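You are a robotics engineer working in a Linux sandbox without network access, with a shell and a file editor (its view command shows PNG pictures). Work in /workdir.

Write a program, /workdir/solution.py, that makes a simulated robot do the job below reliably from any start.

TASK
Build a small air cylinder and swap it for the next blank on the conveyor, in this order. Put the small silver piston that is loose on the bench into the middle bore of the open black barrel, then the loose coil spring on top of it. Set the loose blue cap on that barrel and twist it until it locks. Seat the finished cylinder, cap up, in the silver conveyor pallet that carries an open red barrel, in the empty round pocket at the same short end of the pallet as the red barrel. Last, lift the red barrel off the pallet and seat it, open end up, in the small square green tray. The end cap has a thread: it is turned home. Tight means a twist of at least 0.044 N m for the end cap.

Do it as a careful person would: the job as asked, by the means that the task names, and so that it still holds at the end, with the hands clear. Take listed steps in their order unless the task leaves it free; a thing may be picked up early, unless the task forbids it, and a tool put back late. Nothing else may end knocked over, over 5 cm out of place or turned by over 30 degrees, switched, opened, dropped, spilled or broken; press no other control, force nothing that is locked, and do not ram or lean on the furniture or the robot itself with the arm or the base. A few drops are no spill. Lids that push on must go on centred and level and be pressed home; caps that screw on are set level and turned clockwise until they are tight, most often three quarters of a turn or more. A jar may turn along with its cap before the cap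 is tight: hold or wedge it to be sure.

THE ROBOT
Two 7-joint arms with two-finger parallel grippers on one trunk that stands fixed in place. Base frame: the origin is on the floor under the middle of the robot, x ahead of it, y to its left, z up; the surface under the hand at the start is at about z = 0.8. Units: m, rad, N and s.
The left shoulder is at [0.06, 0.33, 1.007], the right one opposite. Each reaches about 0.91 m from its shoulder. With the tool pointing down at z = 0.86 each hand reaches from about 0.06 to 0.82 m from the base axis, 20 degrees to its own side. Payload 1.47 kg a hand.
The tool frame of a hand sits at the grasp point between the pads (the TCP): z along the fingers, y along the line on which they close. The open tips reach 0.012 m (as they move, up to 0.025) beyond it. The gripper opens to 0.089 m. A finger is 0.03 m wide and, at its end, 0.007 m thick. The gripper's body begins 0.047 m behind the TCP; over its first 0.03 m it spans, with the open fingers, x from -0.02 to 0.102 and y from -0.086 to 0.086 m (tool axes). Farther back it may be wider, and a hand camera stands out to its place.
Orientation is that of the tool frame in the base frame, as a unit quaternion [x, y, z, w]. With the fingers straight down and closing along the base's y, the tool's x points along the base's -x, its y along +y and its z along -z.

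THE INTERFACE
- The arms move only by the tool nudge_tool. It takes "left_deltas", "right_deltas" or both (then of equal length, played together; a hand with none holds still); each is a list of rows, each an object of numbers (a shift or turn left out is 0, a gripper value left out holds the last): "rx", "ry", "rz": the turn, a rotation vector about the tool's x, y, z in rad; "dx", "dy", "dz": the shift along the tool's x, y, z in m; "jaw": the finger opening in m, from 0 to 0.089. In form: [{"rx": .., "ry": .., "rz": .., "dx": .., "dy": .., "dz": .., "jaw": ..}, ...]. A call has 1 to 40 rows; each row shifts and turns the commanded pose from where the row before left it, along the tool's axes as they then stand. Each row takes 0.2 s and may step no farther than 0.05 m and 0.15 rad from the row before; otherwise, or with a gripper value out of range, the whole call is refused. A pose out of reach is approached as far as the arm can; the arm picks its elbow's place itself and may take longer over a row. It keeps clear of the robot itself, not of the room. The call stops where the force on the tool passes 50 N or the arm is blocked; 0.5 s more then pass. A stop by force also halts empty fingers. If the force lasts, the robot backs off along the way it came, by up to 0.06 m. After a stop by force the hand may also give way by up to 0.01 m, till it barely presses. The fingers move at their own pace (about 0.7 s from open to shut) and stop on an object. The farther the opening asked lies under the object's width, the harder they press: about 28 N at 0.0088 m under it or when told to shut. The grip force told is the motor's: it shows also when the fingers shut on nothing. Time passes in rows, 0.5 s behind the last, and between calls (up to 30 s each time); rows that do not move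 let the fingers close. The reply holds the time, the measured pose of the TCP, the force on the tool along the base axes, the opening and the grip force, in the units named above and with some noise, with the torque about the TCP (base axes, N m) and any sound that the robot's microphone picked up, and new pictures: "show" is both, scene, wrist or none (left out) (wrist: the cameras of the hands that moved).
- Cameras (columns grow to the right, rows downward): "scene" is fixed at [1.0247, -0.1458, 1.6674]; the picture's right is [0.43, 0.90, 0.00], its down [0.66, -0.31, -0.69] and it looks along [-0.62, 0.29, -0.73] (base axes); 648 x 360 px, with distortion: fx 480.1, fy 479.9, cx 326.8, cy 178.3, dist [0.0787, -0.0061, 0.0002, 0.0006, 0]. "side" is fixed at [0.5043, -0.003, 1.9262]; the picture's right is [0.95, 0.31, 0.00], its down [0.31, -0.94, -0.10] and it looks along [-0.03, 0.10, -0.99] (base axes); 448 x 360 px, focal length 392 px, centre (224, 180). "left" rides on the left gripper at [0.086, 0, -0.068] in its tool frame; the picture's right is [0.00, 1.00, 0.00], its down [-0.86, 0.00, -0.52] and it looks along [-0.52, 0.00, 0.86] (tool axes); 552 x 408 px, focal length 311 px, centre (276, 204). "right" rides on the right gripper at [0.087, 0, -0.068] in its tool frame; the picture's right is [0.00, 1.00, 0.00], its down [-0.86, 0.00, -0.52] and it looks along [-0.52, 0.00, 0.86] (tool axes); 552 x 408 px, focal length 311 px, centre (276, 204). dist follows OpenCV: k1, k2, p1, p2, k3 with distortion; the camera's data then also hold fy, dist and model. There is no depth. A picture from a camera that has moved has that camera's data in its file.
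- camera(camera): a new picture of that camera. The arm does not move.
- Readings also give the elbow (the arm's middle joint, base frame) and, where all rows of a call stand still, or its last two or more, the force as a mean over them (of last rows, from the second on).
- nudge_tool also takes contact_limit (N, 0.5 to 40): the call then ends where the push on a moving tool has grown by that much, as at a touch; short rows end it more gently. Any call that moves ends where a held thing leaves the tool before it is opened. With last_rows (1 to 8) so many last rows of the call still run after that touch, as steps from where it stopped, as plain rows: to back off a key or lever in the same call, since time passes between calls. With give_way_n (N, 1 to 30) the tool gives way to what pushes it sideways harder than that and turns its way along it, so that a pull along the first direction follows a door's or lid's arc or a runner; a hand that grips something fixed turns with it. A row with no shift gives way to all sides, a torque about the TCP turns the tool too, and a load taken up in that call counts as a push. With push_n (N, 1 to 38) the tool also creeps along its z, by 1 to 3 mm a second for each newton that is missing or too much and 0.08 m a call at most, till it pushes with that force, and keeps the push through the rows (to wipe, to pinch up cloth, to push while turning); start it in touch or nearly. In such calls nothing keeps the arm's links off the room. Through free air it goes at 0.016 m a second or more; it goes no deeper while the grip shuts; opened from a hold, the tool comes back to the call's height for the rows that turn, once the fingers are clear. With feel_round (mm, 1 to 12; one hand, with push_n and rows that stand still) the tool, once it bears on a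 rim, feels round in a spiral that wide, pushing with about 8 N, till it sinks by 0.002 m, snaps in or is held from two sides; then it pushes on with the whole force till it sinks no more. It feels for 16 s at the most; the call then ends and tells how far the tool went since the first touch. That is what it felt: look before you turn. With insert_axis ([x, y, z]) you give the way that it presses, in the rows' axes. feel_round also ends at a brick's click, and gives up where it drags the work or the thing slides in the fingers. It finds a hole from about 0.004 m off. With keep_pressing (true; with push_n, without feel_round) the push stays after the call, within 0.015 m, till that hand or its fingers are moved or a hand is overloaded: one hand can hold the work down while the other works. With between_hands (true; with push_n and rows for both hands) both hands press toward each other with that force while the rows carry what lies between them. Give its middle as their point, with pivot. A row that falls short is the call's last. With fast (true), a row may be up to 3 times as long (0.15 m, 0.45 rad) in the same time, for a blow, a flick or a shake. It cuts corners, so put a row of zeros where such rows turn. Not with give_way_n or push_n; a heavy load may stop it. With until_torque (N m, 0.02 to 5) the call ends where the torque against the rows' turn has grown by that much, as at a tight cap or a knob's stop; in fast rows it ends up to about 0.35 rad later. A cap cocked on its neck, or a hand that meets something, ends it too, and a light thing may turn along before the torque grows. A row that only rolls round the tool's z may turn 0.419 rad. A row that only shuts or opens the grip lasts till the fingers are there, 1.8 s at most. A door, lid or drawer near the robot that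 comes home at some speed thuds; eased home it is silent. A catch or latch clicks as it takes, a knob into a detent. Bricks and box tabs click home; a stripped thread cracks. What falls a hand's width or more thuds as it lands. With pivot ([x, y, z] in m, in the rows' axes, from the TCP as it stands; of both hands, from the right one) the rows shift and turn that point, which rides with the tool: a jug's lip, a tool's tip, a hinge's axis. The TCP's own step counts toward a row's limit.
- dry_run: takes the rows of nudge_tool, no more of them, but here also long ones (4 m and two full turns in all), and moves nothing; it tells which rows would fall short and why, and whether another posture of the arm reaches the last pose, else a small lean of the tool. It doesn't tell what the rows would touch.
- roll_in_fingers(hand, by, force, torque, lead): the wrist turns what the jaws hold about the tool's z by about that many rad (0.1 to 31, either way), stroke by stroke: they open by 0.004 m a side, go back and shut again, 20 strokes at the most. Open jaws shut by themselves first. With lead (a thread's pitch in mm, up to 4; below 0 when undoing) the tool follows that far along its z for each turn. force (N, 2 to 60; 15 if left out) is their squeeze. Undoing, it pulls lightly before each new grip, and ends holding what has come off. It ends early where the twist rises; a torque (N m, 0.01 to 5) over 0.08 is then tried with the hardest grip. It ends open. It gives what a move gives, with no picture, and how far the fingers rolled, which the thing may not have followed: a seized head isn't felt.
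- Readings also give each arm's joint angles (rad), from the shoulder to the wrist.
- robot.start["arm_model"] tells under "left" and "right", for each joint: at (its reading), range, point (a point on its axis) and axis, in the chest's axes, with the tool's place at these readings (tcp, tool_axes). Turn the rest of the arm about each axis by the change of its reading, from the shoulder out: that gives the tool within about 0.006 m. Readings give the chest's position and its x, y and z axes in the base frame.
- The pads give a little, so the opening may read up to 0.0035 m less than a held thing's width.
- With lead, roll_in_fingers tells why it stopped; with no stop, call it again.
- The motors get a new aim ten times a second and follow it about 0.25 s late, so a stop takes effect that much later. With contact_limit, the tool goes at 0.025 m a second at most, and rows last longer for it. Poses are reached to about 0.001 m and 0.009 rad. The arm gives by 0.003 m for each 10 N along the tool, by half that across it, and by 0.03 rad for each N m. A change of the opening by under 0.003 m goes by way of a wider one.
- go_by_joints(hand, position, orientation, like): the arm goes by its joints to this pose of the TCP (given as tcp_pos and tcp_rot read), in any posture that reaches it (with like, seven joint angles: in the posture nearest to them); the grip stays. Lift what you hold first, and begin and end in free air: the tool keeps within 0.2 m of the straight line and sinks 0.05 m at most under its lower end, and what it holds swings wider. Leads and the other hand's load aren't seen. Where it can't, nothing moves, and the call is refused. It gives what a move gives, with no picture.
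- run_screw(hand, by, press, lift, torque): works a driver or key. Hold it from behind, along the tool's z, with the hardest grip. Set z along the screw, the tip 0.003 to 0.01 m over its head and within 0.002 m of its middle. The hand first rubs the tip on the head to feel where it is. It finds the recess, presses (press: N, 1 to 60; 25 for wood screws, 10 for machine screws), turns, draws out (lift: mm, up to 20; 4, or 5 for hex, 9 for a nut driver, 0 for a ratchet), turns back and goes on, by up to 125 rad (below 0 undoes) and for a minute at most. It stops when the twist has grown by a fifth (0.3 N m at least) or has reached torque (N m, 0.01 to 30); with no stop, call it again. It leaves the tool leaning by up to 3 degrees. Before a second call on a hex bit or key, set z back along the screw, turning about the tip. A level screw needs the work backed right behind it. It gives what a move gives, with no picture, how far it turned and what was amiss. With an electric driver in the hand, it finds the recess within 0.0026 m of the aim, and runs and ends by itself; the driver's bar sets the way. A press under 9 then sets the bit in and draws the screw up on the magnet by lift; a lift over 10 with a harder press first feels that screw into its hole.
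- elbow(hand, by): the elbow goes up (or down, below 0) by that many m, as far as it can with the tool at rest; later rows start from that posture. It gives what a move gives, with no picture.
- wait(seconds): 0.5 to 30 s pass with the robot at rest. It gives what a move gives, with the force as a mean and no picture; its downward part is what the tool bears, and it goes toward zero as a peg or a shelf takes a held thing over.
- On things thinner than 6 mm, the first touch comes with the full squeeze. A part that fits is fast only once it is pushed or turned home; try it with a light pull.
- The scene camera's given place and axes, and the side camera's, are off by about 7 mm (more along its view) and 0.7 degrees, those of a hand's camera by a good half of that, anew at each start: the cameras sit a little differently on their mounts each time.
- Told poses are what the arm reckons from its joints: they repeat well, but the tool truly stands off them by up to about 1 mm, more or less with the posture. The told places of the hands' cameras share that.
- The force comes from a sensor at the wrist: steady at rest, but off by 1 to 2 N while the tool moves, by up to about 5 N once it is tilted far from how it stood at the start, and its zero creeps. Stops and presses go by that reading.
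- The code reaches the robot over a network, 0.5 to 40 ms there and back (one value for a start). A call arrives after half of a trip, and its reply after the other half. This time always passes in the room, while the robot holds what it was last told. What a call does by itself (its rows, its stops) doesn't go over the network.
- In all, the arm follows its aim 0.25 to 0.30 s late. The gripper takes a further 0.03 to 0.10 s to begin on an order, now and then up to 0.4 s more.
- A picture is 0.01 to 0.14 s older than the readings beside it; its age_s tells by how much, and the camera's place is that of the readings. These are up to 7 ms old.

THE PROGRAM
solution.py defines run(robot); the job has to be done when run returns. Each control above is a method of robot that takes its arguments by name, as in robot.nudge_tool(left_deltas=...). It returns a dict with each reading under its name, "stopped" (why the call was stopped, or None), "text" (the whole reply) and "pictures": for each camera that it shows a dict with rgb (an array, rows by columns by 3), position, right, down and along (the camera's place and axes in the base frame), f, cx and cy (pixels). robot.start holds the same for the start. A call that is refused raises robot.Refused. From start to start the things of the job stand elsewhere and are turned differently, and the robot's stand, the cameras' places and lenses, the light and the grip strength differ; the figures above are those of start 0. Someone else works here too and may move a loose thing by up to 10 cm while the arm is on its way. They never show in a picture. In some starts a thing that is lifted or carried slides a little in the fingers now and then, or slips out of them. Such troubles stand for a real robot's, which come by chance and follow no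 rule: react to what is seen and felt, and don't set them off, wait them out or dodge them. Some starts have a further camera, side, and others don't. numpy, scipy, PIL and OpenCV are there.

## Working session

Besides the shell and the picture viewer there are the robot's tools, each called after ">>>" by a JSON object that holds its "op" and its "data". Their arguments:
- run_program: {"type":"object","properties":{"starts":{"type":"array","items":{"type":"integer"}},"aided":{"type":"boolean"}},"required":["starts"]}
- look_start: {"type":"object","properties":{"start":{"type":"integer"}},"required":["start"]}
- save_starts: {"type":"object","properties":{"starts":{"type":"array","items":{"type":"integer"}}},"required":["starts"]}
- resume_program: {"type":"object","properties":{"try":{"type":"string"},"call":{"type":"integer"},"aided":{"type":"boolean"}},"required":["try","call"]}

Start 0 reads:
time_s: 0.0
left_tcp_pos: [0.3638, 0.1448, 1.2007]
left_tcp_rot: [0.0, 1.0, 0.0, 0.0]
left_ft_force: [0.0, 0.0, 0.0]
left_moment: [0.0, 0.0, 0.0]
left_opening: 0.0888
left_grasp_force: 0.0
left_joint angles: [1.223, -0.368, -0.483, 1.672, -0.171, 1.794, -2.414]
left_elbow: [0.0619, 0.3969, 1.2972]
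right_tcp_pos: [0.3487, -0.1792, 1.1889]
right_tcp_rot: [0.0, 1.0, -0.001, 0.001]
right_ft_force: [0.0, 0.0, 0.0]
right_moment: [0.0, 0.0, 0.0]
right_opening: 0.0888
right_grasp_force: 0.0
right_joint angles: [1.187, -0.497, -0.456, 1.799, -0.218, 1.791, -2.409]
right_elbow: [0.045, -0.4303, 1.287]
chest position: [0.0003, -0.0, 1.007]
chest axes: [[1.0, 0.0, 0.0], [0.0, 1.0, 0.0], [0.0, 0.0, 1.0]]
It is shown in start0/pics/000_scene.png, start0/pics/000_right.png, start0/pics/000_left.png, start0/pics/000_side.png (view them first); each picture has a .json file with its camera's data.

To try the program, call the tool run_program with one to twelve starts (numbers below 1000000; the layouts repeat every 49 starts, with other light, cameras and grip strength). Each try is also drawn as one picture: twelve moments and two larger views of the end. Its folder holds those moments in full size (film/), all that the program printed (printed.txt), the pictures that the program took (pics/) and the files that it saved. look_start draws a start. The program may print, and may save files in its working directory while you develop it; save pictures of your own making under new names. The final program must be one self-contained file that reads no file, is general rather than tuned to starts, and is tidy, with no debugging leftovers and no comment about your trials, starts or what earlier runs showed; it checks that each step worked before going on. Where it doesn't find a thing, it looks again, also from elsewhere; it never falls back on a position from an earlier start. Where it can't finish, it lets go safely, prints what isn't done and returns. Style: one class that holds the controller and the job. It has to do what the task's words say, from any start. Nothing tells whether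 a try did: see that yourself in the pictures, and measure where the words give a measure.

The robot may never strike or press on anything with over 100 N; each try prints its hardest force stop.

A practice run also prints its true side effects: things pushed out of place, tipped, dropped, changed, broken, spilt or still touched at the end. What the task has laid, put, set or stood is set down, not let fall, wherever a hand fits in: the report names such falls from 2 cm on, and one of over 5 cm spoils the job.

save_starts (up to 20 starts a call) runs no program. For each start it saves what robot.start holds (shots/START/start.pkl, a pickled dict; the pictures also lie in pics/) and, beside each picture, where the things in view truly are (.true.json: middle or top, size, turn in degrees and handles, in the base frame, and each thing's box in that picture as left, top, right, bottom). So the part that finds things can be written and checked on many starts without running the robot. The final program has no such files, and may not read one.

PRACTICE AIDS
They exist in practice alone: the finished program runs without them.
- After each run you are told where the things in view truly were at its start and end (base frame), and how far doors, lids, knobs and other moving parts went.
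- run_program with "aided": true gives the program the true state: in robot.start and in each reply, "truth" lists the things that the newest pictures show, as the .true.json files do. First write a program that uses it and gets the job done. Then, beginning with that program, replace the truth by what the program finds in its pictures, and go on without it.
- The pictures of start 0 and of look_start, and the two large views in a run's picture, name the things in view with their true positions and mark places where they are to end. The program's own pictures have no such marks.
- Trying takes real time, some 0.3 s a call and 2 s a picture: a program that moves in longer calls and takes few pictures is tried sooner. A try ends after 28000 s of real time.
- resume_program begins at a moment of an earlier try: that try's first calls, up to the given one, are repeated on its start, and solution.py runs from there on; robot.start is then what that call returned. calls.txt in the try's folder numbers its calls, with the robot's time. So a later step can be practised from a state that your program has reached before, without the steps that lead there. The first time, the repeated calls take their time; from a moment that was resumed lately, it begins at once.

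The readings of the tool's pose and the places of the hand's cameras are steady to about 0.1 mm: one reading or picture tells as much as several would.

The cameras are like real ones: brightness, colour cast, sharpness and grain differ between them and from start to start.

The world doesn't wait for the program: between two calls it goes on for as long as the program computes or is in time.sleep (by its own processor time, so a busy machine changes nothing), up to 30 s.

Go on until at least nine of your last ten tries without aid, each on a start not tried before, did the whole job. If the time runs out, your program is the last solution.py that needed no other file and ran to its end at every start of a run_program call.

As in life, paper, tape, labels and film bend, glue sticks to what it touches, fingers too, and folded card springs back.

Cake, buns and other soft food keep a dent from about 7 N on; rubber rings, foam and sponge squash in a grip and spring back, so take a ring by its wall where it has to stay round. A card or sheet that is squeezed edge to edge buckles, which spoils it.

```bash
cd /workdir; ls -laR . | head -50; nproc; free -g; python3 -c "import cv2, scipy, numpy; print(cv2.__version__, scipy.__version__, numpy.__version__)"; pip list 2>/dev/null | head -50
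```

```text
.:
total 16
drwxr-xr-x  4 agent agent 4096 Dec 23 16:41 .
drwxr-xr-x 22 root  root  4096 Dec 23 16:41 ..
drwxr-xr-x  2 agent agent 4096 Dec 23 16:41 pics
drwxr-xr-x  3 agent agent 4096 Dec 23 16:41 start0

./pics:
total 8
drwxr-xr-x 2 agent agent 4096 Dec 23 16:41 .
drwxr-xr-x 4 agent agent 4096 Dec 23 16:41 ..

./start0:
total 12
drwxr-xr-x 3 agent agent 4096 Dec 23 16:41 .
drwxr-xr-x 4 agent agent 4096 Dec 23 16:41 ..
drwxr-xr-x 2 agent agent 4096 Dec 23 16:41 pics

./start0/pics:
total 1160
drwxr-xr-x 2 agent agent   4096 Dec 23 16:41 .
drwxr-xr-x 3 agent agent   4096 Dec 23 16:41 ..
-rw-r--r-- 1 agent agent    194 Jan  1  1970 000_left.json
-rw-r--r-- 1 agent agent 318676 Jan  1  1970 000_left.png
-rw-r--r-- 1 agent agent    194 Jan  1  1970 000_right.json
-rw-r--r-- 1 agent agent 304278 Jan  1  1970 000_right.png
-rw-r--r-- 1 agent agent    273 Jan  1  1970 000_scene.json
-rw-r--r-- 1 agent agent 300855 Jan  1  1970 000_scene.png
-rw-r--r-- 1 agent agent    197 Jan  1  1970 000_side.json
-rw-r--r-- 1 agent agent 232837 Jan  1  1970 000_side.png
2
               total        used        free      shared  buff/cache   available
Mem:               3           0           3           0           0           3
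Swap:              0           0           0
4.12.0 1.16.1 2.3.5
```

View /workdir/start0/pics/000_scene.png

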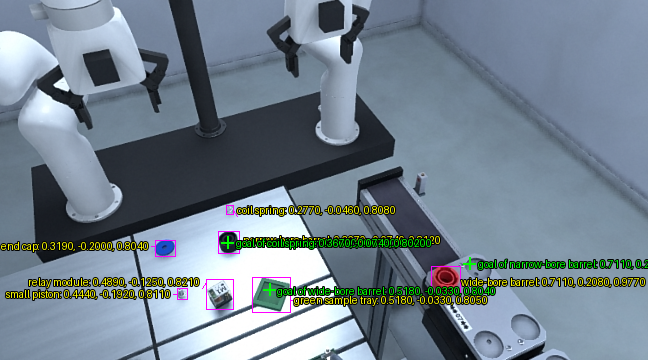

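View /workdir/start0/pics/000_right.png

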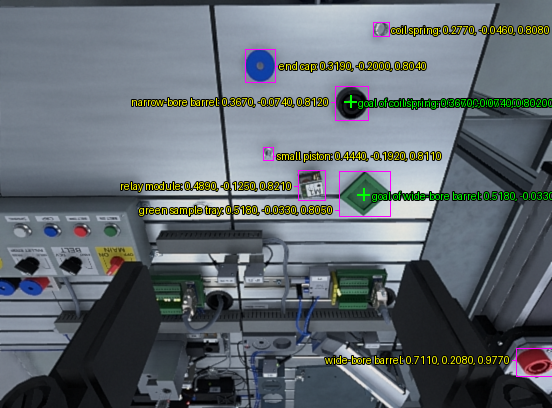

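View /workdir/start0/pics/000_left.png

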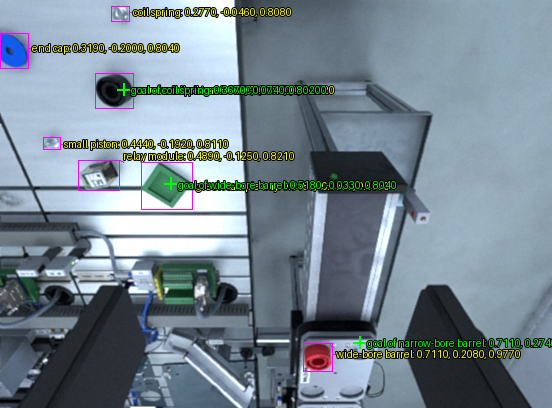

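View /workdir/start0/pics/000_side.png

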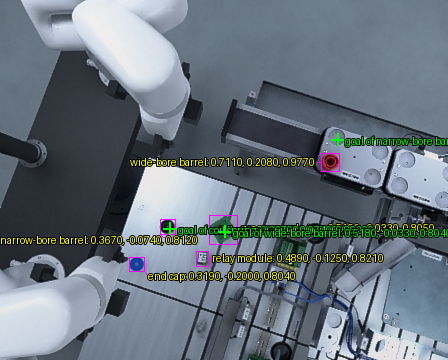

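>>> {"op": "save_starts", "data": {"starts": [0,1,2,3,4,5,6,7,8,9,10,11,12,13,14,15,16,17,18,19]}}

```text
shots/0: start.pkl, pics/000_scene.true.json, pics/000_right.true.json, pics/000_left.true.json, pics/000_side.true.json
shots/1: start.pkl, pics/000_scene.true.json, pics/000_right.true.json, pics/000_left.true.json, pics/000_side.true.json
shots/2: start.pkl, pics/000_scene.true.json, pics/000_right.true.json, pics/000_left.true.json, pics/000_side.true.json
shots/3: start.pkl, pics/000_scene.true.json, pics/000_right.true.json, pics/000_left.true.json, pics/000_side.true.json
shots/4: start.pkl, pics/000_scene.true.json, pics/000_right.true.json, pics/000_left.true.json, pics/000_side.true.json
shots/5: start.pkl, pics/000_scene.true.json, pics/000_right.true.json, pics/000_left.true.json, pics/000_side.true.json
shots/6: start.pkl, pics/000_scene.true.json, pics/000_right.true.json, pics/000_left.true.json, pics/000_side.true.json
shots/7: start.pkl, pics/000_scene.true.json, pics/000_right.true.json, pics/000_left.true.json, pics/000_side.true.json
shots/8: start.pkl, pics/000_scene.true.json, pics/000_right.true.json, pics/000_left.true.json, pics/000_side.true.json
shots/9: start.pkl, pics/000_scene.true.json, pics/000_right.true.json, pics/000_left.true.json, pics/000_side.true.json
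shots/10: start.pkl, pics/000_scene.true.json, pics/000_right.true.json, pics/000_left.true.json, pics/000_side.true.json
shots/11: start.pkl, pics/000_scene.true.json, pics/000_right.true.json, pics/000_left.true.json, pics/000_side.true.json
shots/12: start.pkl, pics/000_scene.true.json, pics/000_right.true.json, pics/000_left.true.json, pics/000_side.true.json
shots/13: start.pkl, pics/000_scene.true.json, pics/000_right.true.json, pics/000_left.true.json, pics/000_side.true.json
shots/14: start.pkl, pics/000_scene.true.json, pics/000_right.true.json, pics/000_left.true.json, pics/000_side.true.json
shots/15: start.pkl, pics/000_scene.true.json, pics/000_right.true.json, pics/000_left.true.json, pics/000_side.true.json
shots/16: start.pkl, pics/000_scene.true.json, pics/000_right.true.json, pics/000_left.true.json, pics/000_side.true.json
shots/17: start.pkl, pics/000_scene.true.json, pics/000_right.true.json, pics/000_left.true.json, pics/000_side.true.json
shots/18: start.pkl, pics/000_scene.true.json, pics/000_right.true.json, pics/000_left.true.json, pics/000_side.true.json
shots/19: start.pkl, pics/000_scene.true.json, pics/000_right.true.json, pics/000_left.true.json, pics/000_side.true.json
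```

```bash
cd /workdir; cat start0/pics/*.json
```

```text
{"position": [0.2773, 0.144, 1.2682], "right": [0.0004, 1.0, 0.0004], "down": [0.8562, -0.0006, 0.5166], "along": [0.5166, 0.0002, -0.8562], "f": 311.2, "cx": 276.0, "cy": 204.0, "age_s": 0.017}{"position": [0.2617, -0.179, 1.257], "right": [0.001, 1.0, -0.0007], "down": [0.8552, -0.0005, 0.5183], "along": [0.5183, -0.001, -0.8552], "f": 311.2, "cx": 276.0, "cy": 204.0, "age_s": 0.014}{"position": [1.0247, -0.1458, 1.6674], "right": [0.4284, 0.9036, 0.0], "down": [0.656, -0.311, -0.6877], "along": [-0.6214, 0.2946, -0.726], "f": 480.1, "cx": 326.8, "cy": 178.3, "fy": 479.9, "dist": [0.0787, -0.0061, 0.0002, 0.0006, 0], "model": "radial", "age_s": 0.128}{"position": [0.5043, -0.003, 1.9262], "right": [0.9497, 0.3132, 0.0], "down": [0.3116, -0.9448, -0.1016], "along": [-0.0318, 0.0965, -0.9948], "f": 392.4, "cx": 224.0, "cy": 180.0, "age_s": 0.084}
```

>>> {"op": "save_starts", "data": {"starts": [20,21,22,23,24,25,26,27,28,29,30,31,32,33,34,35,36,37,38,39]}}

```text
shots/20: start.pkl, pics/000_scene.true.json, pics/000_right.true.json, pics/000_left.true.json, pics/000_side.true.json
shots/21: start.pkl, pics/000_scene.true.json, pics/000_right.true.json, pics/000_left.true.json, pics/000_side.true.json
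shots/22: start.pkl, pics/000_scene.true.json, pics/000_right.true.json, pics/000_left.true.json, pics/000_side.true.json
shots/23: start.pkl, pics/000_scene.true.json, pics/000_right.true.json, pics/000_left.true.json, pics/000_side.true.json
shots/24: start.pkl, pics/000_scene.true.json, pics/000_right.true.json, pics/000_left.true.json, pics/000_side.true.json
shots/25: start.pkl, pics/000_scene.true.json, pics/000_right.true.json, pics/000_left.true.json, pics/000_side.true.json
shots/26: start.pkl, pics/000_scene.true.json, pics/000_right.true.json, pics/000_left.true.json, pics/000_side.true.json
shots/27: start.pkl, pics/000_scene.true.json, pics/000_right.true.json, pics/000_left.true.json, pics/000_side.true.json
shots/28: start.pkl, pics/000_scene.true.json, pics/000_right.true.json, pics/000_left.true.json, pics/000_side.true.json
shots/29: start.pkl, pics/000_scene.true.json, pics/000_right.true.json, pics/000_left.true.json, pics/000_side.true.json
shots/30: start.pkl, pics/000_scene.true.json, pics/000_right.true.json, pics/000_left.true.json, pics/000_side.true.json
shots/31: start.pkl, pics/000_scene.true.json, pics/000_right.true.json, pics/000_left.true.json, pics/000_side.true.json
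shots/32: start.pkl, pics/000_scene.true.json, pics/000_right.true.json, pics/000_left.true.json, pics/000_side.true.json
shots/33: start.pkl, pics/000_scene.true.json, pics/000_right.true.json, pics/000_left.true.json, pics/000_side.true.json
shots/34: start.pkl, pics/000_scene.true.json, pics/000_right.true.json, pics/000_left.true.json, pics/000_side.true.json
shots/35: start.pkl, pics/000_scene.true.json, pics/000_right.true.json, pics/000_left.true.json, pics/000_side.true.json
shots/36: start.pkl, pics/000_scene.true.json, pics/000_right.true.json, pics/000_left.true.json, pics/000_side.true.json
shots/37: start.pkl, pics/000_scene.true.json, pics/000_right.true.json, pics/000_left.true.json, pics/000_side.true.json
shots/38: start.pkl, pics/000_scene.true.json, pics/000_right.true.json, pics/000_left.true.json, pics/000_side.true.json
shots/39: start.pkl, pics/000_scene.true.json, pics/000_right.true.json, pics/000_left.true.json, pics/000_side.true.json
```

```bash
cd /workdir; cat shots/0/pics/000_side.true.json; echo; ls shots/0/pics; python3 -c "
import pickle
d=pickle.load(open('shots/0/start.pkl','rb'))
for k,v in d.items():
    if k=='pictures':
        for c,p in v.items(): print(c,{a:(b.shape if a=='rgb' else b) for a,b in p.items()})
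    else: print(k,v)
"
```

```text
{"time_s": 0.0, "things": [{"name": "small piston", "centre": [0.444, -0.192, 0.811], "size": [0.016, 0.016, 0.022], "yaw": 26.0, "tilt": 0, "foot_top_z": [0.8, 0.822]}, {"name": "barrel black", "top": [0.367, -0.074, 0.802], "size": [0.017, 0.017], "yaw": -153.0}, {"name": "coil spring", "centre": [0.277, -0.046, 0.808], "size": [0.015, 0.015, 0.016], "yaw": -3.0, "tilt": 0, "foot_top_z": [0.8, 0.816]}, {"name": "narrow-bore barrel", "centre": [0.367, -0.074, 0.812], "size": [0.04, 0.04, 0.025], "yaw": -116.0, "tilt": 0, "foot_top_z": [0.8, 0.825], "box": [160, 219, 175, 234]}, {"name": "pallet 07 front left pocket", "top": [0.711, 0.274, 0.965], "size": [0.042, 0.042], "yaw": -90.0}, {"name": "wide-bore barrel", "centre": [0.711, 0.208, 0.977], "size": [0.04, 0.04, 0.025], "yaw": -80.0, "tilt": 0, "foot_top_z": [0.965, 0.99], "box": [321, 153, 339, 171]}, {"name": "green sample tray", "top": [0.518, -0.033, 0.804], "size": [0.043, 0.043], "yaw": 141.0}, {"name": "end cap", "centre": [0.319, -0.2, 0.804], "size": [0.04, 0.04, 0.008], "yaw": -90.0, "tilt": 0, "foot_top_z": [0.8, 0.808], "box": [129, 257, 144, 271]}, {"name": "relay module", "centre": [0.489, -0.125, 0.821], "size": [0.036, 0.028, 0.042], "yaw": -78.0, "tilt": 0, "foot_top_z": [0.8, 0.842], "box": [196, 251, 208, 266]}, {"name": "green sample tray", "centre": [0.518, -0.033, 0.805], "size": [0.06, 0.06, 0.01], "yaw": 141.0, "tilt": 0, "foot_top_z": [0.8, 0.81], "box": [209, 215, 237, 244]}]}
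000_left.json
000_left.png
000_left.true.json
000_right.json
000_right.png
000_right.true.json
000_scene.json
000_scene.png
000_scene.true.json
000_side.json
000_side.png
000_side.true.json
stopped None
text time_s: 0.0
left_tcp_pos: [0.3638, 0.1448, 1.2007]
left_tcp_rot: [0.0, 1.0, 0.0, 0.0]
left_ft_force: [0.0, 0.0, 0.0]
left_moment: [0.0, 0.0, 0.0]
left_opening: 0.0888
left_grasp_force: 0.0
left_joint angles: [1.223, -0.368, -0.483, 1.672, -0.171, 1.794, -2.414]
left_elbow: [0.0619, 0.3969, 1.2972]
right_tcp_pos: [0.3487, -0.1792, 1.1889]
right_tcp_rot: [0.0, 1.0, -0.001, 0.001]
right_ft_force: [0.0, 0.0, 0.0]
right_moment: [0.0, 0.0, 0.0]
right_opening: 0.0888
right_grasp_force: 0.0
right_joint angles: [1.187, -0.497, -0.456, 1.799, -0.218, 1.791, -2.409]
right_elbow: [0.045, -0.4303, 1.287]
chest position: [0.0003, -0.0, 1.007]
chest axes: [[1.0, 0.0, 0.0], [0.0, 1.0, 0.0], [0.0, 0.0, 1.0]]
time_s 0.0
left_tcp_pos [0.3638, 0.1448, 1.2007]
left_tcp_rot [0.0, 1.0, 0.0, 0.0]
left_ft_force [0.0, 0.0, 0.0]
left_moment [0.0, 0.0, 0.0]
left_opening 0.0888
left_grasp_force 0.0
left_joint angles [1.223, -0.368, -0.483, 1.672, -0.171, 1.794, -2.414]
left_elbow [0.0619, 0.3969, 1.2972]
right_tcp_pos [0.3487, -0.1792, 1.1889]
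right_tcp_rot [0.0, 1.0, -0.001, 0.001]
right_ft_force [0.0, 0.0, 0.0]
right_moment [0.0, 0.0, 0.0]
right_opening 0.0888
right_grasp_force 0.0
right_joint angles [1.187, -0.497, -0.456, 1.799, -0.218, 1.791, -2.409]
right_elbow [0.045, -0.4303, 1.287]
chest position [0.0003, -0.0, 1.007]
chest axes [[1.0, 0.0, 0.0], [0.0, 1.0, 0.0], [0.0, 0.0, 1.0]]
scene {'position': array([ 1.0247, -0.1458,  1.6674]), 'right': array([0.4284, 0.9036, 0.    ]), 'down': array([ 0.656 , -0.311 , -0.6877]), 'along': array([-0.6214,  0.2946, -0.726 ]), 'f': 480.1, 'cx': 326.8, 'cy': 178.3, 'fy': 479.9, 'dist': array([ 0.0787, -0.0061,  0.0002,  0.0006,  0.    ]), 'model': 'radial', 'age_s': 0.128, 'rgb': (360, 648, 3)}
right {'position': array([ 0.2617, -0.179 ,  1.257 ]), 'right': array([ 1.e-03,  1.e+00, -7.e-04]), 'down': array([ 8.552e-01, -5.000e-04,  5.183e-01]), 'along': array([ 0.5183, -0.001 , -0.8552]), 'f': 311.2, 'cx': 276.0, 'cy': 204.0, 'age_s': 0.014, 'rgb': (408, 552, 3)}
left {'position': array([0.2773, 0.144 , 1.2682]), 'right': array([4.e-04, 1.e+00, 4.e-04]), 'down': array([ 8.562e-01, -6.000e-04,  5.166e-01]), 'along': array([ 5.166e-01,  2.000e-04, -8.562e-01]), 'f': 311.2, 'cx': 276.0, 'cy': 204.0, 'age_s': 0.017, 'rgb': (408, 552, 3)}
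side {'position': array([ 0.5043, -0.003 ,  1.9262]), 'right': array([0.9497, 0.3132, 0.    ]), 'down': array([ 0.3116, -0.9448, -0.1016]), 'along': array([-0.0318,  0.0965, -0.9948]), 'f': 392.4, 'cx': 224.0, 'cy': 180.0, 'age_s': 0.084, 'rgb': (360, 448, 3)}
arm_model {'left': {'at': [1.2226, -0.36774, -0.48381, 1.67237, -0.17157, 1.7949, -2.41344], 'range': [[-3.05433, 3.05433], [-2.02458, 2.05949], [-3.05433, 3.05433], [-0.05236, 3.15905], [-3.05433, 3.05433], [-1.65806, 3.10669], [-3.05433, 3.05433]], 'point': [[0.06, 0.33, 0.0], [0.06, 0.33, 0.0], [0.0241, 0.429, 0.2734], [0.0618, 0.3966, 0.2901], [0.3073, 0.1955, 0.4406], [0.3073, 0.1955, 0.4406], [0.364, 0.1449, 0.3435]], 'axis': [[0.0, 0.0, -1.0], [0.94, 0.3412, 0.0], [0.1226, -0.3379, -0.9332], [0.684, 0.7101, -0.1672], [-0.7279, 0.6488, -0.2219], [0.6656, 0.7463, -0.0007], [0.0008, 0.0003, 1.0]], 'slides': [False, False, False, False, False, False, False], 'tcp': [0.3638, 0.1449, 0.1937], 'tool_axes': [[-1.0, 0.0002, 0.0008], [0.0002, 1.0, -0.0003], [-0.0008, -0.0003, -1.0]]}, 'right': {'at': [1.1863, -0.49707, -0.45501, 1.79891, -0.21817, 1.79088, -2.40908], 'range': [[-3.05433, 3.05433], [-2.02458, 2.05949], [-3.05433, 3.05433], [-0.05236, 3.15905], [-3.05433, 3.05433], [-1.65806, 3.10669], [-3.05433, 3.05433]], 'point': [[0.06, -0.33, 0.0], [0.06, -0.33, 0.0], [0.0076, -0.4595, 0.2576], [0.0445, -0.4297, 0.28], [0.292, -0.2297, 0.4287], [0.292, -0.2297, 0.4287], [0.3486, -0.1791, 0.3317]], 'axis': [[0.0, 0.0, 1.0], [-0.927, 0.3751, 0.0], [-0.1789, -0.442, 0.879], [-0.6877, 0.6951, 0.2095], [0.7258, 0.6523, 0.2183], [-0.6682, 0.744, -0.0017], [0.0011, -0.0013, -1.0]], 'slides': [False, False, False, False, False, False, False], 'tcp': [0.3488, -0.1793, 0.1819], 'tool_axes': [[-1.0, 0.0007, -0.0011], [0.0007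, 1.0, -0.0013], [0.0011, -0.0013, -1.0]]}}
```

>>> {"op": "save_starts", "data": {"starts": [40,41,42,43,44,45,46,47,48]}}

```text
shots/40: start.pkl, pics/000_scene.true.json, pics/000_right.true.json, pics/000_left.true.json, pics/000_side.true.json
shots/41: start.pkl, pics/000_scene.true.json, pics/000_right.true.json, pics/000_left.true.json, pics/000_side.true.json
shots/42: start.pkl, pics/000_scene.true.json, pics/000_right.true.json, pics/000_left.true.json, pics/000_side.true.json
shots/43: start.pkl, pics/000_scene.true.json, pics/000_right.true.json, pics/000_left.true.json, pics/000_side.true.json
shots/44: start.pkl, pics/000_scene.true.json, pics/000_right.true.json, pics/000_left.true.json, pics/000_side.true.json
shots/45: start.pkl, pics/000_scene.true.json, pics/000_right.true.json, pics/000_left.true.json, pics/000_side.true.json
shots/46: start.pkl, pics/000_scene.true.json, pics/000_right.true.json, pics/000_left.true.json, pics/000_side.true.json
shots/47: start.pkl, pics/000_scene.true.json, pics/000_right.true.json, pics/000_left.true.json, pics/000_side.true.json
shots/48: start.pkl, pics/000_scene.true.json, pics/000_right.true.json, pics/000_left.true.json, pics/000_side.true.json
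```

```bash
cd /workdir; mkdir -p dev; cat > dev/tab.py <<'E'
import json,glob,pickle,numpy as np
for s in range(49):
    try: d=pickle.load(open(f'shots/{s}/start.pkl','rb'))
    except: continue
    T={}
    for f in glob.glob(f'shots/{s}/pics/*.true.json'):
        for t in json.load(open(f))['things']:
            T[(t['name'],'top' in t)]=t
    print(s,list(d['pictures']),'L',d['left_tcp_pos'],'R',d['right_tcp_pos'],d['chest position'])
    for k,t in sorted(T.items()):
        print('    ',k[0],t.get('centre',t.get('top')),t['size'],t['yaw'],t.get('tilt'))
E
python3 dev/tab.py | head -120
```

```text
0 ['scene', 'right', 'left', 'side'] L [0.3638, 0.1448, 1.2007] R [0.3487, -0.1792, 1.1889] [0.0003, -0.0, 1.007]
     barrel black [0.367, -0.074, 0.802] [0.017, 0.017] -153.0 None
     coil spring [0.277, -0.046, 0.808] [0.015, 0.015, 0.016] -3.0 0
     end cap [0.319, -0.2, 0.804] [0.04, 0.04, 0.008] -90.0 0
     green sample tray [0.518, -0.033, 0.805] [0.06, 0.06, 0.01] 141.0 0
     green sample tray [0.518, -0.033, 0.804] [0.043, 0.043] 141.0 None
     narrow-bore barrel [0.367, -0.074, 0.812] [0.04, 0.04, 0.025] -116.0 0
     pallet 07 front left pocket [0.711, 0.274, 0.965] [0.042, 0.042] -90.0 None
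     relay module [0.489, -0.125, 0.821] [0.036, 0.028, 0.042] -78.0 0
     small piston [0.444, -0.192, 0.811] [0.016, 0.016, 0.022] 26.0 0
     wide-bore barrel [0.711, 0.208, 0.977] [0.04, 0.04, 0.025] -80.0 0
1 ['scene', 'right', 'left', 'side'] L [0.3124, 0.0704, 1.2567] R [0.339, -0.1961, 1.259] [-0.0001, 0.0001, 1.007]
     barrel black [0.435, -0.058, 0.802] [0.017, 0.017] -64.0 None
     coil spring [0.398, -0.296, 0.808] [0.015, 0.015, 0.016] -66.0 0
     green sample tray [0.573, 0.002, 0.804] [0.043, 0.043] -173.0 None
     narrow-bore barrel [0.435, -0.058, 0.812] [0.04, 0.04, 0.025] -27.0 0
     pallet 07 front left pocket [0.711, 0.224, 0.965] [0.042, 0.042] -90.0 None
     small piston [0.299, -0.091, 0.811] [0.016, 0.016, 0.022] 175.0 0
     wide-bore barrel [0.711, 0.158, 0.977] [0.04, 0.04, 0.025] -80.0 0
2 ['scene', 'right', 'left', 'side'] L [0.3527, 0.1702, 1.2013] R [0.348, -0.1792, 1.2294] [0.0001, 0.0, 1.0071]
     barrel black [0.416, -0.062, 0.802] [0.017, 0.017] 36.0 None
     coil spring [0.336, -0.036, 0.808] [0.015, 0.015, 0.016] -86.0 0
     end cap [0.389, -0.2, 0.804] [0.04, 0.04, 0.008] -90.0 0
     green sample tray [0.553, -0.208, 0.804] [0.043, 0.043] -36.0 None
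     narrow-bore barrel [0.416, -0.062, 0.812] [0.04, 0.04, 0.025] 73.0 0
     pallet 07 front left pocket [0.711, 0.274, 0.965] [0.042, 0.042] -90.0 None
     small piston [0.439, 0.017, 0.811] [0.016, 0.016, 0.022] 80.0 0
     wide-bore barrel [0.711, 0.208, 0.977] [0.04, 0.04, 0.025] -80.0 0
3 ['scene', 'right', 'left', 'side'] L [0.3574, 0.1605, 1.1842] R [0.3676, -0.1353, 1.2284] [-0.0002, -0.0001, 1.0069]
     barrel black [0.425, 0.002, 0.802] [0.017, 0.017] -27.0 None
     coil spring [0.373, 0.028, 0.808] [0.015, 0.015, 0.016] -106.0 0
     end cap [0.48, -0.111, 0.804] [0.04, 0.04, 0.008] -90.0 0
     green sample tray [0.631, -0.143, 0.804] [0.043, 0.043] -57.0 None
     narrow-bore barrel [0.425, 0.002, 0.812] [0.04, 0.04, 0.025] 10.0 0
     pallet 07 front left pocket [0.761, 0.274, 0.965] [0.042, 0.042] -90.0 None
     small piston [0.535, -0.057, 0.811] [0.016, 0.016, 0.022] -7.0 0
     wide-bore barrel [0.761, 0.208, 0.977] [0.04, 0.04, 0.025] -80.0 0
4 ['scene', 'right', 'left', 'side'] L [0.3849, 0.071, 1.197] R [0.3299, -0.21, 1.1845] [-0.0001, -0.0, 1.007]
     barrel black [0.498, -0.182, 0.802] [0.017, 0.017] -115.0 None
     coil spring [0.319, -0.31, 0.808] [0.015, 0.015, 0.016] 136.0 0
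     end cap [0.347, -0.2, 0.804] [0.04, 0.04, 0.008] -90.0 0
     green sample tray [0.571, -0.031, 0.805] [0.06, 0.06, 0.01] -177.0 0
     green sample tray [0.571, -0.031, 0.804] [0.043, 0.043] -177.0 None
     narrow-bore barrel [0.498, -0.182, 0.812] [0.04, 0.04, 0.025] -78.0 0
     pallet 07 front left pocket [0.711, 0.274, 0.965] [0.042, 0.042] -90.0 None
     relay module [0.517, -0.125, 0.821] [0.036, 0.028, 0.042] -78.0 0
     small piston [0.259, -0.201, 0.811] [0.016, 0.016, 0.022] 147.0 0
     wide-bore barrel [0.711, 0.208, 0.977] [0.04, 0.04, 0.025] -80.0 0
5 ['scene', 'right', 'left', 'side'] L [0.3047, 0.0994, 1.2497] R [0.3317, -0.2064, 1.1799] [-0.0001, -0.0, 1.0071]
     barrel black [0.489, -0.155, 0.802] [0.017, 0.017] -8.0 None
     coil spring [0.449, -0.092, 0.808] [0.015, 0.015, 0.016] 61.0 0
     end cap [0.397, -0.25, 0.804] [0.04, 0.04, 0.008] -90.0 0
     green sample tray [0.545, -0.073, 0.804] [0.043, 0.043] 38.0 None
     narrow-bore barrel [0.489, -0.155, 0.812] [0.04, 0.04, 0.025] 29.0 0
     pallet 07 front left pocket [0.711, 0.224, 0.965] [0.042, 0.042] -90.0 None
     relay module [0.567, -0.175, 0.821] [0.036, 0.028, 0.042] -78.0 0
     small piston [0.338, -0.231, 0.811] [0.016, 0.016, 0.022] 13.0 0
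     wide-bore barrel [0.711, 0.158, 0.977] [0.04, 0.04, 0.025] -80.0 0
6 ['scene', 'right', 'left', 'side'] L [0.3068, 0.3466, 1.2105] R [0.3148, 0.0589, 1.1551] [-0.0, -0.0002, 1.0069]
     barrel black [0.358, 0.276, 0.802] [0.017, 0.017] -148.0 None
     coil spring [0.447, 0.144, 0.808] [0.015, 0.015, 0.016] -101.0 0
     end cap [0.518, 0.235, 0.804] [0.04, 0.04, 0.008] -45.0 0
     green sample tray [0.401, 0.479, 0.805] [0.06, 0.06, 0.01] -108.0 0
     green sample tray [0.401, 0.479, 0.804] [0.043, 0.043] -108.0 NoneTraceback (most recent call last):
  File "/workdir/dev/tab.py", line 11, in <module>
    print('    ',k[0],t.get('centre',t.get('top')),t['size'],t['yaw'],t.get('tilt'))
                                                   ~^^^^^^^^
KeyError: 'size'
```

```bash
cd /workdir; cat > dev/tab.py <<'E'
import json,glob,pickle,numpy as np
names=set()
for s in range(49):
    d=pickle.load(open(f'shots/{s}/start.pkl','rb'))
    T={}
    for f in glob.glob(f'shots/{s}/pics/*.true.json'):
        for t in json.load(open(f))['things']:
            T[(t['name'],'top' in t)]=t
    def g(n,top=False,k=3):
        t=T.get((n,top))
        if t is None: return '      -      '
        return ','.join('%6.3f'%v for v in t.get('centre',t.get('top'))[:k])
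    known=['small piston','barrel black','coil spring','narrow-bore barrel','pallet 07 front left pocket','wide-bore barrel','green sample tray','end cap','relay module']
    print(s,len(d['pictures']),'pis',g('small piston',k=2),'spr',g('coil spring',k=2),'cap',g('end cap',k=2),'bar',g('narrow-bore barrel'),'tray',g('green sample tray',True,2),'red',g('wide-bore barrel'),'pk',g('pallet 07 front left pocket',True,2),'rel',g('relay module',k=2), [t.get('tilt') for t in T.values() if t.get('tilt')])
    for k,t in T.items():
        if k[0] not in known: print('      ',t)
E
python3 dev/tab.py
```

```text
0 4 pis  0.444,-0.192 spr  0.277,-0.046 cap  0.319,-0.200 bar  0.367,-0.074, 0.812 tray  0.518,-0.033 red  0.711, 0.208, 0.977 pk  0.711, 0.274 rel  0.489,-0.125 []
1 4 pis  0.299,-0.091 spr  0.398,-0.296 cap       -       bar  0.435,-0.058, 0.812 tray  0.573, 0.002 red  0.711, 0.158, 0.977 pk  0.711, 0.224 rel       -       []
2 4 pis  0.439, 0.017 spr  0.336,-0.036 cap  0.389,-0.200 bar  0.416,-0.062, 0.812 tray  0.553,-0.208 red  0.711, 0.208, 0.977 pk  0.711, 0.274 rel       -       []
3 4 pis  0.535,-0.057 spr  0.373, 0.028 cap  0.480,-0.111 bar  0.425, 0.002, 0.812 tray  0.631,-0.143 red  0.761, 0.208, 0.977 pk  0.761, 0.274 rel       -       []
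4 4 pis  0.259,-0.201 spr  0.319,-0.310 cap  0.347,-0.200 bar  0.498,-0.182, 0.812 tray  0.571,-0.031 red  0.711, 0.208, 0.977 pk  0.711, 0.274 rel  0.517,-0.125 []
5 4 pis  0.338,-0.231 spr  0.449,-0.092 cap  0.397,-0.250 bar  0.489,-0.155, 0.812 tray  0.545,-0.073 red  0.711, 0.158, 0.977 pk  0.711, 0.224 rel  0.567,-0.175 []
6 4 pis  0.459, 0.087 spr  0.447, 0.144 cap  0.518, 0.235 bar  0.358, 0.276, 0.812 tray  0.401, 0.479 red  0.391, 0.685, 0.977 pk  0.344, 0.732 rel       -       []
       {'name': 'left data plug front screw', 'centre': [0.515, 0.531, 0.864], 'handles': [[0.515, 0.531, 0.866]], 'moves': 'turns', 'axis': [0.0, 0.0, 1.0], 'pivot': [0.515, 0.531, 0.83], 'now': 0.0, 'shut_open': [0.0, 720.0], 'box': [382, 214, 392, 229]}
7 4 pis  0.422,-0.106 spr  0.317,-0.267 cap       -       bar  0.493,-0.200, 0.812 tray  0.591,-0.071 red  0.761, 0.158, 0.977 pk  0.761, 0.224 rel       -       []
8 4 pis  0.306,-0.026 spr  0.369,-0.075 cap       -       bar  0.454,-0.137, 0.812 tray  0.544,-0.070 red  0.711, 0.208, 0.977 pk  0.711, 0.274 rel       -       []
9 4 pis  0.319,-0.275 spr  0.468,-0.252 cap  0.469,-0.200 bar  0.320, 0.017, 0.812 tray  0.566,-0.061 red  0.711, 0.208, 0.977 pk  0.711, 0.274 rel       -       []
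10 4 pis  0.510,-0.211 spr  0.453,-0.222 cap  0.430,-0.075 bar  0.442, 0.062, 0.812 tray  0.527, 0.050 red  0.711, 0.258, 0.977 pk  0.711, 0.324 rel  0.600, 0.000 []
11 4 pis  0.423,-0.032 spr  0.427,-0.348 cap  0.465,-0.250 bar  0.343,-0.153, 0.812 tray  0.535,-0.093 red  0.711, 0.158, 0.977 pk  0.711, 0.224 rel       -       []
12 4 pis  0.449,-0.100 spr  0.435,-0.248 cap       -       bar  0.319,-0.016, 0.812 tray  0.583, 0.039 red  0.711, 0.208, 0.977 pk  0.711, 0.274 rel       -       []
13 4 pis  0.462,-0.031 spr  0.320, 0.003 cap  0.428,-0.200 bar  0.483,-0.130, 0.812 tray  0.567,-0.234 red  0.761, 0.208, 0.977 pk  0.761, 0.274 rel       -       []
14 4 pis  0.400,-0.290 spr  0.331,-0.286 cap  0.333,-0.200 bar  0.399,-0.141, 0.812 tray  0.544, 0.043 red  0.711, 0.208, 0.977 pk  0.711, 0.274 rel  0.503,-0.125 []
15 4 pis  0.489,-0.208 spr  0.456,-0.017 cap  0.430,-0.164 bar  0.362,-0.083, 0.812 tray  0.518, 0.047 red  0.711, 0.208, 0.977 pk  0.711, 0.274 rel       -       []
16 4 pis  0.312, 0.255 spr  0.396, 0.293 cap       -       bar  0.336, 0.320, 0.812 tray  0.392, 0.434 red  0.391, 0.685, 0.977 pk  0.344, 0.732 rel  0.493, 0.427 []
       {'name': 'workpiece pallet', 'centre': [0.407, 0.748, 0.951], 'size': [0.122, 0.178, 0.042], 'yaw': -45.0, 'tilt': 0, 'foot_top_z': [0.93, 0.972], 'box': [442, 112, 552, 272]}
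       {'name': 'left data plug front screw', 'centre': [0.515, 0.531, 0.864], 'handles': [[0.515, 0.531, 0.866]], 'moves': 'turns', 'axis': [0.0, 0.0, 1.0], 'pivot': [0.515, 0.531, 0.83], 'now': 0.0, 'shut_open': [0.0, 720.0], 'box': [315, 218, 321, 235]}
       {'name': 'left data plug', 'centre': [0.532, 0.548, 0.856], 'size': [0.016, 0.046, 0.053], 'yaw': -45.0, 'tilt': 0, 'foot_top_z': [0.83, 0.883], 'box': [314, 217, 340, 250]}
       {'name': 'left data plug back screw', 'centre': [0.549, 0.565, 0.864], 'handles': [[0.549, 0.565, 0.866]], 'moves': 'turns', 'axis': [0.0, 0.0, 1.0], 'pivot': [0.549, 0.565, 0.83], 'now': 0.0, 'shut_open': [0.0, 720.0]}
17 4 pis  0.258,-0.130 spr  0.486,-0.313 cap       -       bar  0.310, 0.006, 0.812 tray  0.506,-0.187 red  0.711, 0.208, 0.977 pk  0.711, 0.274 rel       -       []
18 4 pis  0.419,-0.297 spr  0.453,-0.288 cap       -       bar  0.503,-0.110, 0.812 tray  0.572,-0.006 red  0.761, 0.158, 0.977 pk  0.761, 0.224 rel       -       []
19 4 pis  0.322,-0.082 spr  0.342,-0.246 cap       -       bar  0.415,-0.123, 0.812 tray  0.581,-0.012 red  0.711, 0.158, 0.977 pk  0.711, 0.224 rel       -       []
20 4 pis  0.460,-0.353 spr  0.415,-0.414 cap       -       bar  0.465,-0.181, 0.812 tray  0.556,-0.032 red  0.711, 0.158, 0.977 pk  0.711, 0.224 rel       -       []
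21 4 pis  0.449, 0.196 spr  0.271, 0.206 cap  0.408, 0.125 bar  0.414, 0.272, 0.812 tray  0.463, 0.407 red  0.391, 0.685, 0.977 pk  0.344, 0.732 rel  0.475, 0.299 []
22 4 pis  0.283, 0.029 spr  0.373,-0.301 cap  0.461,-0.200 bar  0.394,-0.088, 0.812 tray  0.515,-0.088 red  0.711, 0.208, 0.977 pk  0.711, 0.274 rel       -       []
23 4 pis  0.388,-0.245 spr  0.343,-0.056 cap  0.430,-0.110 bar  0.272, 0.023, 0.812 tray  0.528,-0.121 red  0.711, 0.208, 0.977 pk  0.711, 0.274 rel       -       []
24 4 pis  0.402,-0.303 spr  0.420,-0.140 cap  0.324,-0.200 bar  0.376,-0.069, 0.812 tray  0.579,-0.148 red  0.711, 0.208, 0.977 pk  0.711, 0.274 rel  0.494,-0.125 []
25 4 pis  0.506, 0.024 spr  0.310, 0.127 cap  0.431, 0.148 bar  0.308, 0.293, 0.812 tray  0.424, 0.426 red  0.391, 0.685, 0.977 pk  0.344, 0.732 rel       -       []
26 4 pis  0.406, 0.011 spr  0.478,-0.309 cap  0.315,-0.150 bar  0.372,-0.047, 0.812 tray  0.570, 0.075 red  0.711, 0.258, 0.977 pk  0.711, 0.324 rel  0.485,-0.075 []
27 4 pis  0.369,-0.198 spr  0.440,-0.206 cap       -       bar  0.360,-0.065, 0.812 tray  0.553,-0.201 red  0.711, 0.208, 0.977 pk  0.711, 0.274 rel  0.483,-0.125 []
28 4 pis  0.489,-0.084 spr  0.491,-0.274 cap  0.378,-0.250 bar  0.410,-0.084, 0.812 tray  0.574,-0.029 red  0.711, 0.158, 0.977 pk  0.711, 0.224 rel  0.548,-0.175 []
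29 4 pis  0.461,-0.291 spr  0.263,-0.127 cap       -       bar  0.302,-0.032, 0.812 tray  0.514, 0.049 red  0.711, 0.208, 0.977 pk  0.711, 0.274 rel       -       []
30 4 pis  0.350,-0.373 spr  0.433,-0.188 cap       -       bar  0.423,-0.066, 0.812 tray  0.510,-0.053 red  0.711, 0.208, 0.977 pk  0.711, 0.274 rel       -       []
31 4 pis  0.341,-0.122 spr  0.488,-0.158 cap       -       bar  0.377, 0.036, 0.812 tray  0.629, 0.047 red  0.761, 0.258, 0.977 pk  0.761, 0.324 rel       -       []
32 4 pis  0.297,-0.047 spr  0.382,-0.086 cap       -       bar  0.450,-0.116, 0.812 tray  0.566, 0.022 red  0.711, 0.208, 0.977 pk  0.711, 0.274 rel       -       []
33 4 pis  0.384,-0.342 spr  0.414,-0.286 cap       -       bar  0.325, 0.009, 0.812 tray  0.569,-0.174 red  0.711, 0.208, 0.977 pk  0.711, 0.274 rel       -       []
34 4 pis  0.312,-0.125 spr  0.340, 0.011 cap       -       bar  0.282,-0.002, 0.812 tray  0.532, 0.010 red  0.711, 0.208, 0.977 pk  0.711, 0.274 rel       -       []
35 4 pis  0.311, 0.130 spr  0.561,-0.015 cap  0.428, 0.075 bar  0.317, 0.273, 0.812 tray  0.412, 0.425 red  0.391, 0.615, 0.977 pk  0.344, 0.662 rel  0.496, 0.248 []
       {'name': 'workpiece pallet', 'centre': [0.407, 0.677, 0.951], 'size': [0.122, 0.178, 0.042], 'yaw': -45.0, 'tilt': 0, 'foot_top_z': [0.93, 0.972], 'box': [414, 82, 552, 237]}
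       {'name': 'left data plug', 'centre': [0.532, 0.478, 0.856], 'size': [0.016, 0.046, 0.053], 'yaw': -45.0, 'tilt': 0, 'foot_top_z': [0.83, 0.883], 'box': [300, 194, 326, 224]}
36 4 pis  0.265,-0.319 spr  0.281,-0.409 cap       -       bar  0.371,-0.145, 0.812 tray  0.592,-0.183 red  0.711, 0.158, 0.977 pk  0.711, 0.224 rel       -       []
37 4 pis  0.318,-0.296 spr  0.416, 0.068 cap       -       bar  0.365, 0.062, 0.812 tray  0.584,-0.177 red  0.761, 0.258, 0.977 pk  0.761, 0.324 rel       -       []
38 4 pis  0.334,-0.308 spr  0.471,-0.346 cap  0.430,-0.212 bar  0.478,-0.125, 0.812 tray  0.549, 0.003 red  0.711, 0.158, 0.977 pk  0.711, 0.224 rel  0.600,-0.137 []
       {'name': 'left data plug front screw', 'centre': [0.69, -0.039, 0.864], 'handles': [[0.69, -0.039, 0.866]], 'moves': 'turns', 'axis': [0.0, 0.0, 1.0], 'pivot': [0.69, -0.039, 0.83], 'now': 0.0, 'shut_open': [0.0, 720.0], 'box': [203, 247, 211, 266]}
       {'name': 'workpiece pallet', 'centre': [0.767, 0.191, 0.951], 'size': [0.122, 0.178, 0.042], 'yaw': -90.0, 'tilt': 0, 'foot_top_z': [0.93, 0.972], 'box': [317, 295, 404, 392]}
       {'name': 'left data plug', 'centre': [0.714, -0.039, 0.856], 'size': [0.016, 0.046, 0.053], 'yaw': -90.0, 'tilt': 0, 'foot_top_z': [0.83, 0.883], 'box': [201, 248, 217, 284]}
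39 4 pis  0.502,-0.216 spr  0.371,-0.270 cap       -       bar  0.523,-0.045, 0.812 tray  0.592,-0.165 red  0.761, 0.208, 0.977 pk  0.761, 0.274 rel       -       []
40 4 pis  0.403,-0.068 spr  0.347,-0.241 cap       -       bar  0.497,-0.026, 0.812 tray  0.528, 0.056 red  0.711, 0.208, 0.977 pk  0.711, 0.274 rel       -       []
41 4 pis  0.441,-0.241 spr  0.507,-0.289 cap       -       bar  0.332,-0.010, 0.812 tray  0.515,-0.191 red  0.711, 0.258, 0.977 pk  0.711, 0.324 rel       -       []
42 4 pis  0.287,-0.196 spr  0.441, 0.038 cap  0.430,-0.089 bar  0.320, 0.008, 0.812 tray  0.517, 0.100 red  0.711, 0.258, 0.977 pk  0.711, 0.324 rel  0.600,-0.014 []
43 4 pis  0.453,-0.223 spr  0.345,-0.299 cap  0.430,-0.161 bar  0.381,-0.099, 0.812 tray  0.533, 0.046 red  0.711, 0.208, 0.977 pk  0.711, 0.274 rel       -       []
44 4 pis  0.464,-0.138 spr  0.402,-0.196 cap  0.397,-0.250 bar  0.368,-0.040, 0.812 tray  0.570,-0.012 red  0.761, 0.158, 0.977 pk  0.761, 0.224 rel  0.567,-0.175 []
45 4 pis  0.504, 0.135 spr  0.482,-0.008 cap  0.395, 0.042 bar  0.317, 0.248, 0.812 tray  0.559, 0.193 red  0.391, 0.615, 0.977 pk  0.344, 0.662 rel  0.462, 0.215 []
       {'name': 'workpiece pallet', 'centre': [0.407, 0.677, 0.951], 'size': [0.122, 0.178, 0.042], 'yaw': -45.0, 'tilt': 0, 'foot_top_z': [0.93, 0.972], 'box': [392, 123, 552, 277]}
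       {'name': 'left data plug front screw', 'centre': [0.515, 0.461, 0.864], 'handles': [[0.515, 0.461, 0.866]], 'moves': 'turns', 'axis': [0.0, 0.0, 1.0], 'pivot': [0.515, 0.461, 0.83], 'now': 0.0, 'shut_open': [0.0, 720.0], 'box': [281, 222, 285, 239]}
       {'name': 'left data plug', 'centre': [0.532, 0.478, 0.856], 'size': [0.016, 0.046, 0.053], 'yaw': -45.0, 'tilt': 0, 'foot_top_z': [0.83, 0.883], 'box': [280, 221, 306, 254]}
46 4 pis  0.314,-0.251 spr  0.431,-0.035 cap       -       bar  0.325,-0.027, 0.812 tray  0.513,-0.003 red  0.711, 0.208, 0.977 pk  0.711, 0.274 rel       -       []
47 4 pis  0.414,-0.318 spr  0.390,-0.206 cap       -       bar  0.364,-0.116, 0.812 tray  0.552, 0.037 red  0.711, 0.208, 0.977 pk  0.711, 0.274 rel  0.469,-0.125 []
48 4 pis  0.272,-0.002 spr  0.447, 0.066 cap  0.473,-0.150 bar  0.333, 0.023, 0.812 tray  0.545, 0.088 red  0.711, 0.258, 0.977 pk  0.711, 0.324 rel       -       []
```

```bash
cd /workdir; cat > dev/sheet.py <<'E'
import pickle,sys,numpy as np,cv2
cam=sys.argv[1]; ss=[int(x) for x in sys.argv[3:]]
ims=[]
for s in ss:
    d=pickle.load(open(f'shots/{s}/start.pkl','rb'))
    im=d['pictures'][cam]['rgb'][:,:,::-1].copy()
    cv2.putText(im,str(s),(5,20),0,0.7,(0,255,255),2); ims.append(im)
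n=3
while len(ims)%n: ims.append(ims[0]*0)
cv2.imwrite(sys.argv[2],np.vstack([np.hstack(ims[i:i+n]) for i in range(0,len(ims),n)]))
E
python3 dev/sheet.py scene pics/a.png 0 1 2 3 4 5 6 7 8 9 10 11
```

```text
(no output)
```

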